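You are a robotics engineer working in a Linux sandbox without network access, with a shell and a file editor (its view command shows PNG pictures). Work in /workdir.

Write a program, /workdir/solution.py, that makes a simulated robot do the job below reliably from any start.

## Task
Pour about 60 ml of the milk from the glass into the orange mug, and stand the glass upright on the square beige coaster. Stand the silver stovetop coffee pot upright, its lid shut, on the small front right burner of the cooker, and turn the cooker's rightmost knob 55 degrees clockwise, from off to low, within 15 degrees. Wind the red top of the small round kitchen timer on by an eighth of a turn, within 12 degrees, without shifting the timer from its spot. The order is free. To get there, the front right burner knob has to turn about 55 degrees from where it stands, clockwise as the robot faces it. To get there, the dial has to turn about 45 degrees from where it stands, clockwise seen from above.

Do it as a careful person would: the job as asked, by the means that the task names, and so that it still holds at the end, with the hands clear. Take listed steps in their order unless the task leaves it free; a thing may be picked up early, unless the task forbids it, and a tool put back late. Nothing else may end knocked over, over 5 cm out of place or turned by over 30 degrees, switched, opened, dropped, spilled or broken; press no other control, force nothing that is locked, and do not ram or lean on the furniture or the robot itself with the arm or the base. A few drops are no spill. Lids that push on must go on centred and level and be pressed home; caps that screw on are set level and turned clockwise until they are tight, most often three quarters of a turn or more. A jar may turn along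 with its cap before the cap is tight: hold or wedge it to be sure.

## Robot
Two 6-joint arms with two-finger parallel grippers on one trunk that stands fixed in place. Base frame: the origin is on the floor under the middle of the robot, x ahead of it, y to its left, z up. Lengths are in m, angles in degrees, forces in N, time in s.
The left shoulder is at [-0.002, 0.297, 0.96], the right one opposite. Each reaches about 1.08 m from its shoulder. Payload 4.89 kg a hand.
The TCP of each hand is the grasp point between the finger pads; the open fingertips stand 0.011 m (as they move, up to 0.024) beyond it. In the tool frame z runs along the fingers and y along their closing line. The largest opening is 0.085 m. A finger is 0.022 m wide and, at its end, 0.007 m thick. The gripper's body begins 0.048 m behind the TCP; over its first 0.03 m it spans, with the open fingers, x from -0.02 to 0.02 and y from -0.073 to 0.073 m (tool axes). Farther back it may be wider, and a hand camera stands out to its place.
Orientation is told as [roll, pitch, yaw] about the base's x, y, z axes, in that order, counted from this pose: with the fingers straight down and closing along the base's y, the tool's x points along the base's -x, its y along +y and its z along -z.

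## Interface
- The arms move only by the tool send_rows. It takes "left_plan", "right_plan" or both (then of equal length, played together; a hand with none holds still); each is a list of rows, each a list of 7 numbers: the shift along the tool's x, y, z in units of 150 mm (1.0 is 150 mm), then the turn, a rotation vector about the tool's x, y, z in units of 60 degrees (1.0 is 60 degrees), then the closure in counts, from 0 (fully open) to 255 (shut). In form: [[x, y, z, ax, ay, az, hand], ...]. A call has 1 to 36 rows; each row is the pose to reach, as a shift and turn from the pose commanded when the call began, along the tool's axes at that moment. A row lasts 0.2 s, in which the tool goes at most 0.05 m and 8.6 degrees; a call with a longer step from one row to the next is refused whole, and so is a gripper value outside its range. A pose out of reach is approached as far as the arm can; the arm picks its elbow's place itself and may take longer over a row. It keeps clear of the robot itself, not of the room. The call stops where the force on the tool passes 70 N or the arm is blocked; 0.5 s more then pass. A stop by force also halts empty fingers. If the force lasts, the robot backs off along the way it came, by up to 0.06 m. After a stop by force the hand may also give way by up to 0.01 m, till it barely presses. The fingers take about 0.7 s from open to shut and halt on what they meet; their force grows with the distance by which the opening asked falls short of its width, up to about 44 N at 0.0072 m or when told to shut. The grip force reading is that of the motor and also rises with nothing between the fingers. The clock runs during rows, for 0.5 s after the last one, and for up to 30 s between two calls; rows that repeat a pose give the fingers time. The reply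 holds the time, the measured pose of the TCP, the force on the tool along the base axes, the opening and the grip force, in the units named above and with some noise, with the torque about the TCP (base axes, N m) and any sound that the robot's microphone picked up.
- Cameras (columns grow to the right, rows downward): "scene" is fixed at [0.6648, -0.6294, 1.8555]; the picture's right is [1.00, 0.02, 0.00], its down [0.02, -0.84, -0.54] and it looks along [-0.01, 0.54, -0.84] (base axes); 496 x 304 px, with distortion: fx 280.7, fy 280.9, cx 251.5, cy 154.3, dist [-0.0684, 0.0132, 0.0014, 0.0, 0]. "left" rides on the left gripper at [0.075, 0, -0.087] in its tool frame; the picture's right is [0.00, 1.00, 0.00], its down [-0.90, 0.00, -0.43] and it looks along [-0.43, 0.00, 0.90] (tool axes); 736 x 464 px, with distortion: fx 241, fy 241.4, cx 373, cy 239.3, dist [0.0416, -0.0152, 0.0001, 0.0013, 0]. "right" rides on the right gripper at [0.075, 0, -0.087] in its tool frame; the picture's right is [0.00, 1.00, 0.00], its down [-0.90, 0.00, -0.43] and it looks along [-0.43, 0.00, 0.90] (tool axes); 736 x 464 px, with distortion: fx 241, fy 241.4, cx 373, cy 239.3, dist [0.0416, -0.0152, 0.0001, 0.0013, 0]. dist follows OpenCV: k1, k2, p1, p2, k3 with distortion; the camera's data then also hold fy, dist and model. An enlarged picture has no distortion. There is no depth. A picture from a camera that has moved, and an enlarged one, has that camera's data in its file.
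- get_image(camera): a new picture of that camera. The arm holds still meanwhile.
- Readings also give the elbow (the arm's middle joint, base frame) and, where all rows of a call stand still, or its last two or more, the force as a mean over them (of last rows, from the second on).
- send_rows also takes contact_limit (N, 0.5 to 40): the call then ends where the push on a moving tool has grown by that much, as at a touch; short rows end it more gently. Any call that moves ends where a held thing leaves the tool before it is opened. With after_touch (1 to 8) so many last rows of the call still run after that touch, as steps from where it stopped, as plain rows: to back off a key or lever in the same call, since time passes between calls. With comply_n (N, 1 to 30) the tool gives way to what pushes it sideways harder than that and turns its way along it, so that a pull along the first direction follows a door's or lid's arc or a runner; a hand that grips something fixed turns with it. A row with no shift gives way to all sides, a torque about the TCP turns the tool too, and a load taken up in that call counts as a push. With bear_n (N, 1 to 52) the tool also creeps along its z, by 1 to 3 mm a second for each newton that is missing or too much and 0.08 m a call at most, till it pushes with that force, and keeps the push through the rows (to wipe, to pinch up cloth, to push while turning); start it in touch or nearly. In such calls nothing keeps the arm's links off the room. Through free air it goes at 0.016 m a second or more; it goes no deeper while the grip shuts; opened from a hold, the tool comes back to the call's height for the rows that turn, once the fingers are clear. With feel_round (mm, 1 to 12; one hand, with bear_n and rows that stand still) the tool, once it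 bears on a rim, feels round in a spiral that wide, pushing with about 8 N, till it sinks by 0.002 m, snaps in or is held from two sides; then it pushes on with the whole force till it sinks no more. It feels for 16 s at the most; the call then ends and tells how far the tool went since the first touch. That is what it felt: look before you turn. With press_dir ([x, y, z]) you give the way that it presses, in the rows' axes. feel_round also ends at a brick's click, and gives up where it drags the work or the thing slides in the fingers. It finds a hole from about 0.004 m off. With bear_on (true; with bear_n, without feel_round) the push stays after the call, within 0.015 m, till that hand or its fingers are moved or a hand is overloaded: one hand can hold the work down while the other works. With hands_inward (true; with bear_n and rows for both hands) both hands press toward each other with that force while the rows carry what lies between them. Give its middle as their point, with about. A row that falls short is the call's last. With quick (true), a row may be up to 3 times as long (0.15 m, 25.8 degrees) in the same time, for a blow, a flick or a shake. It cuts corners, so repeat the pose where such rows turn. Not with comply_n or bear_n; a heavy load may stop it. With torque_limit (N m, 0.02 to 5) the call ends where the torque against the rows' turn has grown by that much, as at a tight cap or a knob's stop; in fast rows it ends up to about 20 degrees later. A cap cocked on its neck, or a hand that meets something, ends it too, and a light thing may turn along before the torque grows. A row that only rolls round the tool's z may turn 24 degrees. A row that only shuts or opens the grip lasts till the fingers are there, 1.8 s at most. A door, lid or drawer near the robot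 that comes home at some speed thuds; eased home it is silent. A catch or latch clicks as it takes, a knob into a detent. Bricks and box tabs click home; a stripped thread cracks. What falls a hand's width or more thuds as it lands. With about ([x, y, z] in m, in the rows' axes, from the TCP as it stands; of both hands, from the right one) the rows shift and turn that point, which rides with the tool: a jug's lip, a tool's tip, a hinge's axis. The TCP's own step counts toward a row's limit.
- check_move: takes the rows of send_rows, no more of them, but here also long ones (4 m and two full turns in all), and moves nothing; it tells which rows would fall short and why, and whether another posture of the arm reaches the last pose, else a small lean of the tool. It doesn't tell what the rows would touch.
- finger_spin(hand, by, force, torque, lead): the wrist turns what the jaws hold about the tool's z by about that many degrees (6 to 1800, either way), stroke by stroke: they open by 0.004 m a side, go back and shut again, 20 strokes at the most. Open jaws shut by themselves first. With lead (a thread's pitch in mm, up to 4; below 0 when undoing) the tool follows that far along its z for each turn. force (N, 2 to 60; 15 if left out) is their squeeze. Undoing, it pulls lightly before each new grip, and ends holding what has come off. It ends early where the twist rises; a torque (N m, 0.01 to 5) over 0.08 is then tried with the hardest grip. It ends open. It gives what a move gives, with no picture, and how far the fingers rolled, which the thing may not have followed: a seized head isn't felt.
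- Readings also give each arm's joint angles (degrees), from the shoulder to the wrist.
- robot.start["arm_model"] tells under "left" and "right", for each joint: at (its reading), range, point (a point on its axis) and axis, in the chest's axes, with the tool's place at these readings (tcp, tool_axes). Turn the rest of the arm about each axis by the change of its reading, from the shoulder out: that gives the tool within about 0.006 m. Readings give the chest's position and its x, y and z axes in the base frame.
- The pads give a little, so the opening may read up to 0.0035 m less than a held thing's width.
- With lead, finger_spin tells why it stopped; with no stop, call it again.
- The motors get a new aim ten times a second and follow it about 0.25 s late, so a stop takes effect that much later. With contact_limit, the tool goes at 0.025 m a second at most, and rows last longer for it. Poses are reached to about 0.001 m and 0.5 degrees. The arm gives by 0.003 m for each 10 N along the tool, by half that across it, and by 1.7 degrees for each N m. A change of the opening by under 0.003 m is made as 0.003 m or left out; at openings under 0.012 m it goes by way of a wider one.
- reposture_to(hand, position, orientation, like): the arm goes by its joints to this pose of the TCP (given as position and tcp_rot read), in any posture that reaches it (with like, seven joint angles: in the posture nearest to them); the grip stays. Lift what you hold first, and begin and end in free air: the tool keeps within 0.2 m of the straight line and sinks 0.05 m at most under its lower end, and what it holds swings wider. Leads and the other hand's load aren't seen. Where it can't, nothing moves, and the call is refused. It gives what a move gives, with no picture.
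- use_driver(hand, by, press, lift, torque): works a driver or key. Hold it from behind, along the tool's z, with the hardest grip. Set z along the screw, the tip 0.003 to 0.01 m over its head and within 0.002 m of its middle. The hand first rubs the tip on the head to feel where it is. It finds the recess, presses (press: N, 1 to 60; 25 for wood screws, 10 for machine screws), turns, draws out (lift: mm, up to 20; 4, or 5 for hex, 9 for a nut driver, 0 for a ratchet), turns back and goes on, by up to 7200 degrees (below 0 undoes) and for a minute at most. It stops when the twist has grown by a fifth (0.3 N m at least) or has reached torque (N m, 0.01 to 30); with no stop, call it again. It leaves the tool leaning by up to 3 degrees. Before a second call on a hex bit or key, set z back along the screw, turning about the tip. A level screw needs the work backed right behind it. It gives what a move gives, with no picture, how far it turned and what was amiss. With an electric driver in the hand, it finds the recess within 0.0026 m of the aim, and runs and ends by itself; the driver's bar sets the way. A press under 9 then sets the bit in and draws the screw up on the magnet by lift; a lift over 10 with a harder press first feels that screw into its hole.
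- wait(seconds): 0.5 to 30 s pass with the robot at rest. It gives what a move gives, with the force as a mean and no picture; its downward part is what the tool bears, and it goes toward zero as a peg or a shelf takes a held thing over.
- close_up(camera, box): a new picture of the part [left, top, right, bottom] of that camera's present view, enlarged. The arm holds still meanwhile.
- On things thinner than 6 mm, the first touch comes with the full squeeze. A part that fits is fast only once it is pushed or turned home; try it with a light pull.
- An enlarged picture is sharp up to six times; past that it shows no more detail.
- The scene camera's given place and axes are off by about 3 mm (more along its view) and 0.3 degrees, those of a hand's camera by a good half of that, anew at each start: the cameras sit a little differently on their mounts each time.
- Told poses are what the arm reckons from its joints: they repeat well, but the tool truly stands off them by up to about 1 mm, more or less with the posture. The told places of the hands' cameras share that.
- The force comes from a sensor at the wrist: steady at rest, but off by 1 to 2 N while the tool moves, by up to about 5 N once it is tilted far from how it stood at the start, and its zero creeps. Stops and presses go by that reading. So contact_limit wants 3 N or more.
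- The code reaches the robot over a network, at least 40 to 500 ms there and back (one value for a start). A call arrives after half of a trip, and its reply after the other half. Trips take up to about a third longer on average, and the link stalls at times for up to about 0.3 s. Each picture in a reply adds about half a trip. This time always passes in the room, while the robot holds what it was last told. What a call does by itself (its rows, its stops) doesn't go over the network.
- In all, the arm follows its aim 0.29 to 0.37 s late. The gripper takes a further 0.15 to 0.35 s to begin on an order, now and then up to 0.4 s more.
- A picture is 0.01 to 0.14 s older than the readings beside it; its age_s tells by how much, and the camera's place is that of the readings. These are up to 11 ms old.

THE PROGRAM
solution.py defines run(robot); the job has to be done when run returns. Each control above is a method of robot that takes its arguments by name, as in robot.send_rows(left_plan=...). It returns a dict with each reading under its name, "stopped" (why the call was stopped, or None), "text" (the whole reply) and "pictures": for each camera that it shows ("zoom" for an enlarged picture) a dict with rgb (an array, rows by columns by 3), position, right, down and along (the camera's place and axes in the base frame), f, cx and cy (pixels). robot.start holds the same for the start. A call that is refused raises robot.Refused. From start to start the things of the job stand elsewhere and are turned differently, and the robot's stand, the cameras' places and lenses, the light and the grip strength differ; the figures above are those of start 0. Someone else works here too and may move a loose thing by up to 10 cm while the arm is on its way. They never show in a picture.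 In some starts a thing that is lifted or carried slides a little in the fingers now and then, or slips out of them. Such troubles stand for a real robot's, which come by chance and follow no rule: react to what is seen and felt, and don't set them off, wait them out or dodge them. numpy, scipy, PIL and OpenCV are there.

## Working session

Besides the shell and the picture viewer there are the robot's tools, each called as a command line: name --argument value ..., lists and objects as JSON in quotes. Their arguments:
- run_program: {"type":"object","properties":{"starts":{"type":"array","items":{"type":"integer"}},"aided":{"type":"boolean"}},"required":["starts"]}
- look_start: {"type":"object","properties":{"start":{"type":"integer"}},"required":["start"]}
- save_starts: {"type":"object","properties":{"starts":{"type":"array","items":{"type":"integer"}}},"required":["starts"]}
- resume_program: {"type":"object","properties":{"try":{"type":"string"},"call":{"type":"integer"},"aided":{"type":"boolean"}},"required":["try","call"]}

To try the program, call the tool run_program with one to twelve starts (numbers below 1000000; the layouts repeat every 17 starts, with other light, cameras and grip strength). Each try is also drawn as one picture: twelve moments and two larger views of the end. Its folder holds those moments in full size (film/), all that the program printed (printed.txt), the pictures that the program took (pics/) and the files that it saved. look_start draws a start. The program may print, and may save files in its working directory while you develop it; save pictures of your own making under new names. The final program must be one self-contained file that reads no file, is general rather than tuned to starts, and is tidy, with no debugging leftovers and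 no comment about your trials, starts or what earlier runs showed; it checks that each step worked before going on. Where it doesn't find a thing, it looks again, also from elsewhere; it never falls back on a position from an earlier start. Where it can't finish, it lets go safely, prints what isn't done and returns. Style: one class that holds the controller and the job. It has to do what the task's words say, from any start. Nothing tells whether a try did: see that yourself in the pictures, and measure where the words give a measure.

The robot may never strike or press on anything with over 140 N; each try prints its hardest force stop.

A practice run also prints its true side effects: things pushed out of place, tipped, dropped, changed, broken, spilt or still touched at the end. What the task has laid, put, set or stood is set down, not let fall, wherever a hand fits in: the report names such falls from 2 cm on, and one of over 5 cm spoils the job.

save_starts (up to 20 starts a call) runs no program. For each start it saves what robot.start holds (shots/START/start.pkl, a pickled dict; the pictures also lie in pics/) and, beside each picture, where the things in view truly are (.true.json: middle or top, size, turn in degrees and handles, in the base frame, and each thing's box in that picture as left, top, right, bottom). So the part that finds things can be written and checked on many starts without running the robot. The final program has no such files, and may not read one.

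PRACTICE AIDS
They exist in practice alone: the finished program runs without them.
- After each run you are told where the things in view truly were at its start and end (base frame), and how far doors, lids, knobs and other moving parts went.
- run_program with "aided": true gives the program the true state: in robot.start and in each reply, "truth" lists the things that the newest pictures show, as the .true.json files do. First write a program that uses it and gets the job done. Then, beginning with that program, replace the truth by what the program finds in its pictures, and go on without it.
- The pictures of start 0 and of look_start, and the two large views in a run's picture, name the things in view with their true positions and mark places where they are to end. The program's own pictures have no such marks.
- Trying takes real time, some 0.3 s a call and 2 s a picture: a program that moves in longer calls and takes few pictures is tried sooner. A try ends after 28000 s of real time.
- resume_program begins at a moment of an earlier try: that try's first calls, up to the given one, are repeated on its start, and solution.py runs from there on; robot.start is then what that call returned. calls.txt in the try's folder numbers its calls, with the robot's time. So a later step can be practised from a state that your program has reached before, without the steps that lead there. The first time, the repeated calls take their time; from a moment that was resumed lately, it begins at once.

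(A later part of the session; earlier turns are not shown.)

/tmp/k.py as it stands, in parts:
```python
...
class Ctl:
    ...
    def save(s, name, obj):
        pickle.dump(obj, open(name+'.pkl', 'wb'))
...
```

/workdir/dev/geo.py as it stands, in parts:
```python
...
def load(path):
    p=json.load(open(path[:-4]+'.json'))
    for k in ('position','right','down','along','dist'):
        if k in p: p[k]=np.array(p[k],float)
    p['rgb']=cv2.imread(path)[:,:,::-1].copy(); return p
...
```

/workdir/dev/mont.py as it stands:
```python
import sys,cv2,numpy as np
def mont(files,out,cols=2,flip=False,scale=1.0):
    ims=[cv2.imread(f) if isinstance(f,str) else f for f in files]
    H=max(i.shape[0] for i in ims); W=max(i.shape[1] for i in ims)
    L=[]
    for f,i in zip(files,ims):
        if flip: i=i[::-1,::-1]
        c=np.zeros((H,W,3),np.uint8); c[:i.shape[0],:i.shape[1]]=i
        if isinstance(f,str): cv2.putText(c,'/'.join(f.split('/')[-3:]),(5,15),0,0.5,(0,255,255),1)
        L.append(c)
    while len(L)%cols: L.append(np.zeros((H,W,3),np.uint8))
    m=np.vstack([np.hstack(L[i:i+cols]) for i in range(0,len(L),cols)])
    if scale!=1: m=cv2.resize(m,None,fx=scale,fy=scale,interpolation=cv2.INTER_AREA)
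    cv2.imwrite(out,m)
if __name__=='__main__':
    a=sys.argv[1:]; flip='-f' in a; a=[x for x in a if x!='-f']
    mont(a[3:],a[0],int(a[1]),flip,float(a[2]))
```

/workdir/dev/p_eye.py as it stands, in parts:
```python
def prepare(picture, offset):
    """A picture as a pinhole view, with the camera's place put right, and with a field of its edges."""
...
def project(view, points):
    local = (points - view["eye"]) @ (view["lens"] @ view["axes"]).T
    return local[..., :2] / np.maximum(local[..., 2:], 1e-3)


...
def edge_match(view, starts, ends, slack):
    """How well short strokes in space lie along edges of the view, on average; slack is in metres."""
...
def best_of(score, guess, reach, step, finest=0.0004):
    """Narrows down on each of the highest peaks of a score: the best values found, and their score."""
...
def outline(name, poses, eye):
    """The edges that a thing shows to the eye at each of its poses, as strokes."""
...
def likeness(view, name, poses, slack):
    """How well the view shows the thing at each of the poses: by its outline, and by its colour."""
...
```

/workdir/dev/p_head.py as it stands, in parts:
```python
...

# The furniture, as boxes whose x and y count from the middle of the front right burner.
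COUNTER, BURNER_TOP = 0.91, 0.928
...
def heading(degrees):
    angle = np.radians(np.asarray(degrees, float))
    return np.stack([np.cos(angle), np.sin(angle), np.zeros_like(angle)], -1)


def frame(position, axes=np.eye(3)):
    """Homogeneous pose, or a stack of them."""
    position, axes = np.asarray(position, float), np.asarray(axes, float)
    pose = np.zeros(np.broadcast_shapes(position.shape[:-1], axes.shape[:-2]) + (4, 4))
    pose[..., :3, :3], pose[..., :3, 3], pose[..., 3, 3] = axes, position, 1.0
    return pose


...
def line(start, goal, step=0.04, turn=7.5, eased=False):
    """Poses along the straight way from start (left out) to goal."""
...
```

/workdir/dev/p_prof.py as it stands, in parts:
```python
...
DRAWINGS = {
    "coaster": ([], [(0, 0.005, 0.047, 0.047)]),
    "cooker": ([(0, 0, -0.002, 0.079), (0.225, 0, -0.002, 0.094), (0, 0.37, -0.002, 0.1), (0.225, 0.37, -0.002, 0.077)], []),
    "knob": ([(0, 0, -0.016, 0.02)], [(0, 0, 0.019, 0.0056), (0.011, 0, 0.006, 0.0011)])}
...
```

```bash
cd /workdir; cut -c1-150 runs/008_start18/log.txt | head -60; cat dev/shakers.json | head -c 600
```

```text
#4 t3 cooker [0.5937152 0.3216704 0.928    ] [-1.3 -8.3  0. ]
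#8 t3 confirm timer True 0.76 [ 0.521 -0.195  0.91 ] yaw 0 err [-0.8 -1.2  0. ]
#9 t3 confirm mug True 0.7 [0.817 0.039 0.91 ] yaw 145 err [-2.5 -4.   0. ] dyaw -1
#10 t3 confirm pot True 0.71 [0.623 0.088 0.91 ] yaw -130 err [-0.8  1.8  0. ] dyaw 3
#11 t3 confirm glass True 0.7 [ 0.725 -0.092  0.91 ] yaw 0 err [-2.3  3.2  0. ]
#14 t3 confirm coaster True 0.38 [0.595 0.324 0.928] yaw 6 err [ 87.7 776.7  18. ]
#15 t3 confirm shaker True 0.44 [ 0.858 -0.393  0.91 ] yaw 0
#15 t3 == place_pot
#15 t3 take pot left True 0.0815
#23 t16 confirm coaster True 0.4 [0.609 0.304 0.928] yaw -16 err [102.  756.7  18. ]
#24 t16 confirm shaker True 0.49 [ 0.861 -0.401  0.91 ] yaw 0
#24 t16 watch True 0.8s
#24 t16 RECOVER
#32 t23 confirm coaster True 0.38 [0.597 0.319 0.928] yaw 10 err [ 90.  771.9  18. ]
#32 t23 watch True 0.7s
#36 t23 confirm timer True 0.73 [ 0.521 -0.195  0.91 ] yaw 0 err [-0.8 -1.2  0. ]
#37 t23 confirm mug True 0.7 [0.817 0.039 0.91 ] yaw 145 err [-2.2 -4.   0. ] dyaw -1
#38 t23 confirm pot True 0.71 [0.623 0.088 0.91 ] yaw -130 err [-1.1  2.1  0. ] dyaw 3
#39 t23 confirm glass True 0.71 [ 0.725 -0.091  0.91 ] yaw 0 err [-2.4  3.6  0. ]
#40 t23 confirm coaster True 0.34 [0.608 0.311 0.928] yaw 15 err [101.2 763.9  18. ]
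#41 t23 confirm shaker True 0.49 [ 0.861 -0.401  0.91 ] yaw 0
#41 t23 == serve_milk
#41 t23 plan pour az -47 gamma -50 lift 15 onset 48.0 end 74.0
#41 t23 take glass left True 0.0635
#48 t36 confirm coaster True 0.41 [0.583 0.326 0.928] yaw -41 err [ 76.  779.1  18. ]
#48 t36 watch True 0.6s
#48 t36 RECOVER
#58 t49 confirm coaster True 0.43 [0.597 0.321 0.928] yaw -29 err [ 90.  773.6  18. ]
#58 t49 watch True 0.7s
#62 t49 confirm timer True 0.74 [ 0.522 -0.196  0.91 ] yaw 0 err [-0.5 -1.5  0. ]
#63 t49 confirm mug True 0.71 [0.817 0.039 0.91 ] yaw 145 err [-2.6 -4.3  0. ] dyaw -1
#64 t49 confirm pot True 0.72 [0.624 0.088 0.91 ] yaw -131 err [-0.3  2.1  0. ] dyaw 2
#65 t49 confirm glass True 0.69 [ 0.725 -0.091  0.91 ] yaw 0 err [-2.   3.6  0. ]
#68 t49 confirm coaster True 0.41 [0.597 0.321 0.928] yaw -30 err [ 90.4 773.9  18. ]
#69 t49 confirm shaker True 0.47 [ 0.859 -0.392  0.91 ] yaw 0 err [-4.4  7.7  0. ]
#69 t49 == place_pot
#69 t49 take pot left True 0.0815
#77 t58 confirm coaster True 0.42 [0.608 0.327 0.928] yaw 42 err [101.2 779.9  18. ]
#79 t58 confirm shaker True 0.47 [ 0.861 -0.401  0.91 ] yaw 0 err [-2.1 -0.7  0. ]
#79 t58 watch True 0.9s
#79 t58 RECOVERcat: dev/shakers.json: No such file or directory
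```

```bash
cd /workdir; cat > /tmp/h.py <<'E'
import sys, json, glob, pickle
src=''.join(open(f'/workdir/dev/p_{n}.py').read() for n in ('head','prof','eye','ctl','see','job'))
exec(src)
from PIL import Image
np.set_printoptions(precision=3,suppress=True,linewidth=200)
def pic(path):
    d=json.load(open(path.replace('.png','.json'))); d['rgb']=np.array(Image.open(path).convert('RGB')); d['position']=np.array(d['position']); return d
def undist(p):
    lens=np.array([[p['f'],0,p['cx']],[0,p.get('fy',p['f']),p['cy']],[0,0,1]])
    return cv2.undistort(p['rgb'],lens,np.array(p['dist'],float)) if 'dist' in p else p['rgb'].copy()
def draw(img,view,a,b,col=(0,255,0),k=1):
    for p,q in zip(project(view,a).reshape(-1,2),project(view,b).reshape(-1,2)):
        cv2.line(img,tuple(((p+.5)*k*16-8).astype(int)),tuple(((q+.5)*k*16-8).astype(int)),col,1,cv2.LINE_AA,4)
E
cat > /tmp/a.py <<'E'
exec(open('/tmp/h.py').read())
P='/workdir/runs/008_start18/pics/'
out=[]
for f in ('003_left.png','004_right.png'):
    p=pic(P+f); v=prepare(p,np.zeros(3)); k=4
    img=cv2.resize(undist(p),None,fx=k,fy=k,interpolation=cv2.INTER_CUBIC)
    B=np.array([0.595,0.33,0.928])
    draw(img,v,*outline('cooker',frame(B[None]),v['eye']),k=k)
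    c=(project(v,B+[0.09,0.1,0])*k).astype(int)
    x0=int(np.clip(c[0]-400,0,img.shape[1]-800)); y0=int(np.clip(c[1]-330,0,img.shape[0]-660))
    out.append(img[y0:y0+660,x0:x0+800])
Image.fromarray(np.hstack(out)).save('/tmp/m.png')
E
python3 /tmp/a.py
```

```text
(no output)
```

View /tmp/m.png

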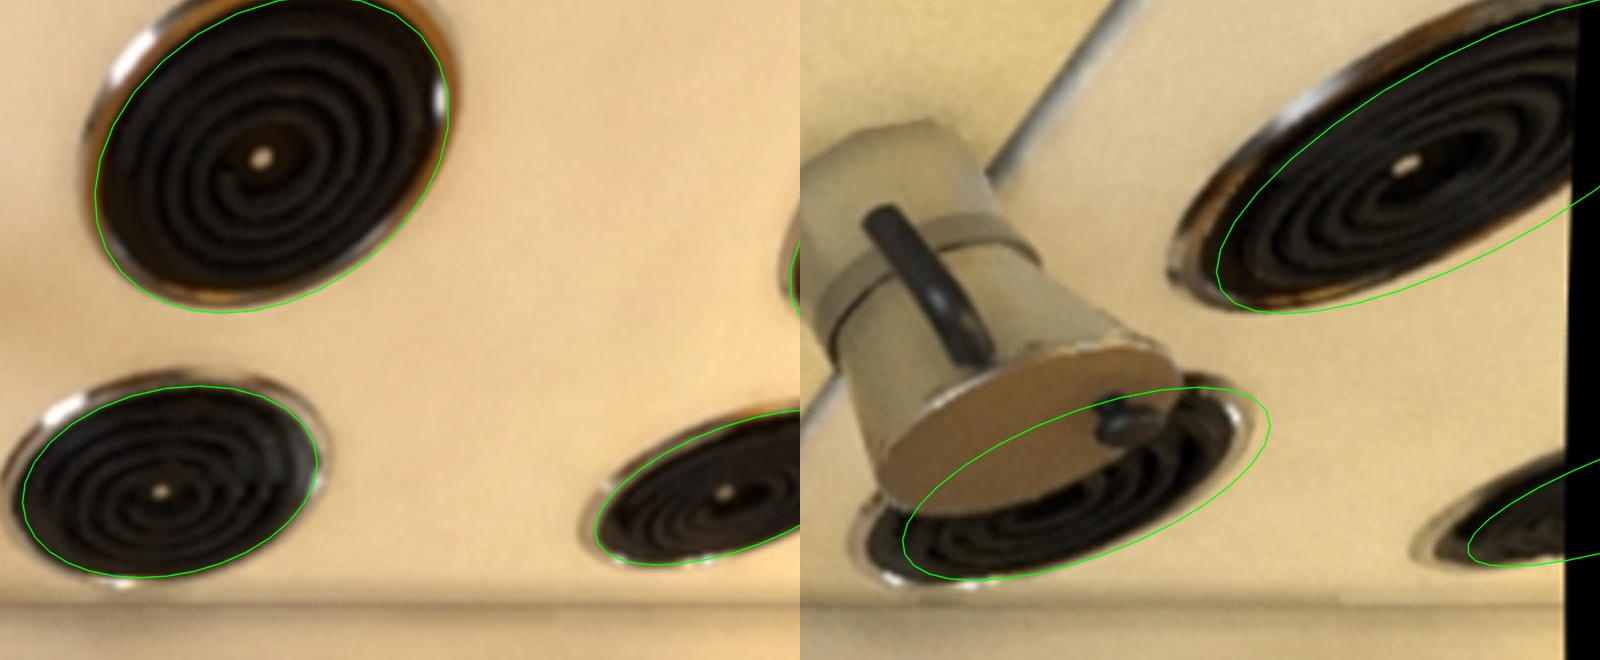

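```bash
cd /workdir; ls runs/006_start3/pics/*.png | xargs -n1 basename | tr '\n' ' '; cat > /tmp/a.py <<'E'
exec(open('/tmp/h.py').read())
import re
def burner(s):
    for c in ['scene','left','right']:
        for t in json.load(open(f'/workdir/shots/{s%17}/pics/000_{c}.true.json'))['things']:
            if t['name']=='front right burner': return np.array(t['top'])
data=[]
for d in sorted(glob.glob('/workdir/runs/00[68]_*')):
    s=int(d.split('start')[1])
    fs=[sorted(glob.glob(d+f'/pics/*_{c}.png'))[1] for c in ('left','right')]+[d+'/pics/000_scene.png']
    data.append((s,burner(s),[prepare(pic(f),np.zeros(3)) for f in fs]))
pickle.dump(data,open('/tmp/cook.pkl','wb'))
for (x,y,_,r) in DRAWINGS['cooker'][0]:
    res=[]
    G=np.stack(np.meshgrid(np.arange(-.003,.0031,.001),np.arange(-.003,.0031,.001),np.arange(-.014,.001,.001),np.arange(-.008,.012,.001),indexing='ij'),-1).reshape(-1,4)
    ring=heading(np.arange(0,361,12))
    tot=0
    for s,B,vs in data:
        pts=B+[x,y,0]+G[:,None,:3]+ring*(r+G[:,3,None,None])
        tot=tot+sum(w*edge_match(v,pts[:,:-1],pts[:,1:],0) for w,v in zip((.5,.3,.2),vs))
    tot/=len(data); i=tot.argmax(); print((x,y,r),G[i],round(tot[i],3), 'by radius',tot.reshape(7,7,15,-1).max((0,1,2)).round(2))
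E
python3 /tmp/a.py
```

```text
000_left.png 000_right.png 000_scene.png 002_left.png 003_zoom.png 004_right.png 005_zoom.png 006_scene.png 007_zoom.png 008_right.png 009_zoom.png 010_zoom.png 011_zoom.png 012_zoom.png 013_zoom.png 014_zoom.png (0, 0, 0.079) [ 0.    -0.003 -0.006 -0.001] 0.822 by radius [0.73 0.75 0.78 0.8  0.81 0.82 0.82 0.82 0.82 0.82 0.81 0.8  0.78 0.77 0.76 0.74 0.73 0.7  0.66 0.6 ]
(0.225, 0, 0.094) [ 0.003 -0.003 -0.003  0.001] 0.761 by radius [0.65 0.66 0.67 0.68 0.7  0.72 0.74 0.75 0.76 0.76 0.76 0.75 0.74 0.72 0.7  0.69 0.68 0.68 0.68 0.67]
(0, 0.37, 0.1) [ 0.001  0.001 -0.005  0.001] 0.513 by radius [0.46 0.47 0.47 0.48 0.48 0.48 0.49 0.5  0.51 0.51 0.51 0.5  0.49 0.47 0.47 0.47 0.47 0.47 0.46 0.43]
(0.225, 0.37, 0.077) [ 0.003  0.003 -0.006  0.002] 0.613 by radius [0.55 0.56 0.57 0.58 0.58 0.59 0.59 0.6  0.61 0.61 0.61 0.61 0.6  0.6  0.59 0.59 0.58 0.56 0.54 0.52]
```

```bash
cd /workdir; cat > /tmp/a.py <<'E'
exec(open('/tmp/h.py').read())
data=pickle.load(open('/tmp/cook.pkl','rb'))
def test(circles):
    DRAWINGS['cooker']=(circles,[]); E=[]
    for s,B,vs in data:
        f,m=best_of(lambda pl,sl: sum(w*likeness(v,'cooker',frame(pl),sl) for w,v in zip((.5,.3,.2),vs)),np.r_[B[:2]+.003,B[2]],[.04,.04,0],[.008]*3)
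        E.append(np.r_[(f-B)[:2]*1000,m])
    E=np.array(E); print(E.mean(0),E.std(0),abs(E).max(0))
test(DRAWINGS['cooker'][0])
for z in (-0.005,-0.007):
  for dr in (0,0.002):
    test([(0,-0.002,z,0.078+dr),(0.228,-0.002,z,0.095+dr),(0,0.372,z,0.1+dr),(0.228,0.372,z,0.078+dr)])
E
python3 /tmp/a.py
```

```text
[-0.571 -4.319  0.671] [1.516 2.648 0.068] [2.363 8.507 0.773]
[ 1.066 -1.509  0.684] [1.795 2.497 0.071] [4.715 5.205 0.791]
[ 1.418 -0.846  0.679] [1.614 2.457 0.068] [4.92  4.715 0.776]
[2.314 0.354 0.678] [1.773 2.777 0.072] [5.893 6.712 0.789]
[2.753 0.564 0.678] [1.648 2.338 0.07 ] [6.302 5.483 0.782]
```

```bash
cd /workdir; python3 - <<'E'
import json
for s in range(17):
    T={}
    for c in ['scene','left','right']:
        for t in json.load(open(f'/workdir/shots/{s}/pics/000_{c}.true.json'))['things']: T.setdefault(t['name'],t)
    print(s,[ (k.split()[-1],T[k].get('now')) for k in T if 'now' in T[k] and ('lid' in k or 'dial' in k or 'front right' in k)], {k.split()[-1]:[round(x,2) for x in T[k]['centre'][:2]] for k in ('milk glass','mug','stovetop coffee pot','kitchen timer','coaster','salt shaker') if k in T}, round(T['stovetop coffee pot']['yaw']))
E
```

```text
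0 [('knob', 0.0), ('dial', 0.0)] {'glass': [0.96, -0.27], 'mug': [0.96, -0.07], 'pot': [0.76, 0.03], 'timer': [0.69, -0.28], 'coaster': [0.73, -0.39]} 54
1 [('knob', 0.0), ('dial', 0.0), ('lid', -0.0)] {'glass': [0.73, -0.1], 'mug': [0.8, 0.05], 'pot': [0.61, 0.07], 'timer': [0.52, -0.19], 'coaster': [0.51, -0.45]} -133
2 [('knob', 0.0), ('dial', 0.0), ('lid', -0.0)] {'glass': [0.87, -0.37], 'mug': [0.72, -0.23], 'pot': [0.59, 0.02], 'timer': [0.54, -0.14], 'coaster': [0.52, -0.36]} 12
3 [('knob', 0.0), ('dial', 0.0), ('lid', -0.0)] {'glass': [0.62, -0.11], 'mug': [0.79, -0.16], 'pot': [0.57, 0.05], 'timer': [0.47, -0.21], 'coaster': [0.45, -0.41], 'shaker': [0.79, -0.4]} -149
4 [('knob', 0.0), ('dial', 0.0), ('lid', -0.0)] {'glass': [0.93, -0.18], 'mug': [0.65, -0.2], 'pot': [0.67, 0.09], 'timer': [0.55, -0.07], 'coaster': [0.7, -0.45], 'shaker': [0.8, -0.4]} 7
5 [('knob', 0.0), ('dial', 0.0), ('lid', -0.0)] {'glass': [0.68, -0.49], 'mug': [0.85, -0.07], 'pot': [0.67, -0.05], 'timer': [0.51, -0.14], 'coaster': [0.89, -0.37]} -134
6 [('knob', 0.0), ('dial', 0.0), ('lid', -0.0)] {'glass': [0.9, -0.41], 'mug': [0.95, -0.04], 'pot': [0.64, -0.01], 'timer': [0.6, -0.17], 'coaster': [0.66, -0.45]} -50
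7 [('knob', 0.0), ('dial', 0.0), ('lid', -0.0)] {'glass': [0.81, -0.16], 'mug': [0.84, 0.01], 'pot': [0.68, 0.07], 'timer': [0.58, -0.13], 'coaster': [0.61, -0.27]} 1
8 [('knob', 0.0), ('dial', 0.0), ('lid', -0.0)] {'glass': [0.8, -0.21], 'mug': [0.87, -0.05], 'pot': [0.67, 0.05], 'timer': [0.53, -0.09], 'coaster': [0.56, -0.43]} 108
9 [('knob', 0.0), ('dial', 0.0), ('lid', -0.0)] {'glass': [0.69, -0.14], 'mug': [0.87, 0.0], 'pot': [0.69, 0.08], 'timer': [0.57, -0.14], 'coaster': [0.62, -0.39], 'shaker': [0.8, -0.4]} 149
10 [('knob', 0.0), ('dial', 0.0), ('lid', -0.0)] {'glass': [0.72, -0.25], 'mug': [0.73, 0.04], 'pot': [0.49, 0.06], 'timer': [0.45, -0.11], 'coaster': [0.57, -0.45]} -125
11 [('knob', 0.0), ('dial', 0.0)] {'glass': [0.74, -0.48], 'mug': [0.94, -0.18], 'pot': [0.87, 0.04], 'timer': [0.62, -0.01], 'coaster': [0.68, -0.32]} 13
12 [('knob', 0.0), ('dial', 0.0), ('lid', -0.0)] {'glass': [0.59, -0.43], 'mug': [0.9, -0.14], 'pot': [0.7, 0.04], 'timer': [0.52, -0.1], 'coaster': [0.71, -0.21]} 67
13 [('knob', 0.0), ('dial', 0.0), ('lid', -0.0)] {'glass': [0.94, -0.31], 'mug': [0.98, -0.1], 'pot': [0.82, -0.02], 'timer': [0.61, -0.06], 'coaster': [0.82, -0.33]} -70
14 [('knob', 0.0), ('dial', 0.0), ('lid', -0.0)] {'glass': [0.81, -0.2], 'mug': [0.82, -0.04], 'pot': [0.66, 0.03], 'timer': [0.53, -0.14], 'coaster': [0.5, -0.39]} 5
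15 [('knob', 0.0), ('dial', 0.0), ('lid', -0.0)] {'glass': [0.93, -0.21], 'mug': [0.79, 0.01], 'pot': [0.63, 0.06], 'timer': [0.53, -0.06], 'coaster': [0.64, -0.29]} 90
16 [('knob', 0.0), ('dial', 0.0), ('lid', -0.0)] {'glass': [0.76, -0.18], 'mug': [0.9, -0.07], 'pot': [0.67, 0.03], 'timer': [0.61, -0.28], 'coaster': [0.67, -0.41]} 156
```

```bash
cd /workdir; P=runs/008_start26/pics; python3 dev/mont.py /tmp/m.png 3 0.72 $P/044_zoom.png $P/051_zoom.png $P/054_zoom.png $P/057_zoom.png $P/072_zoom.png $P/075_zoom.png
```

```text
(no output)
```

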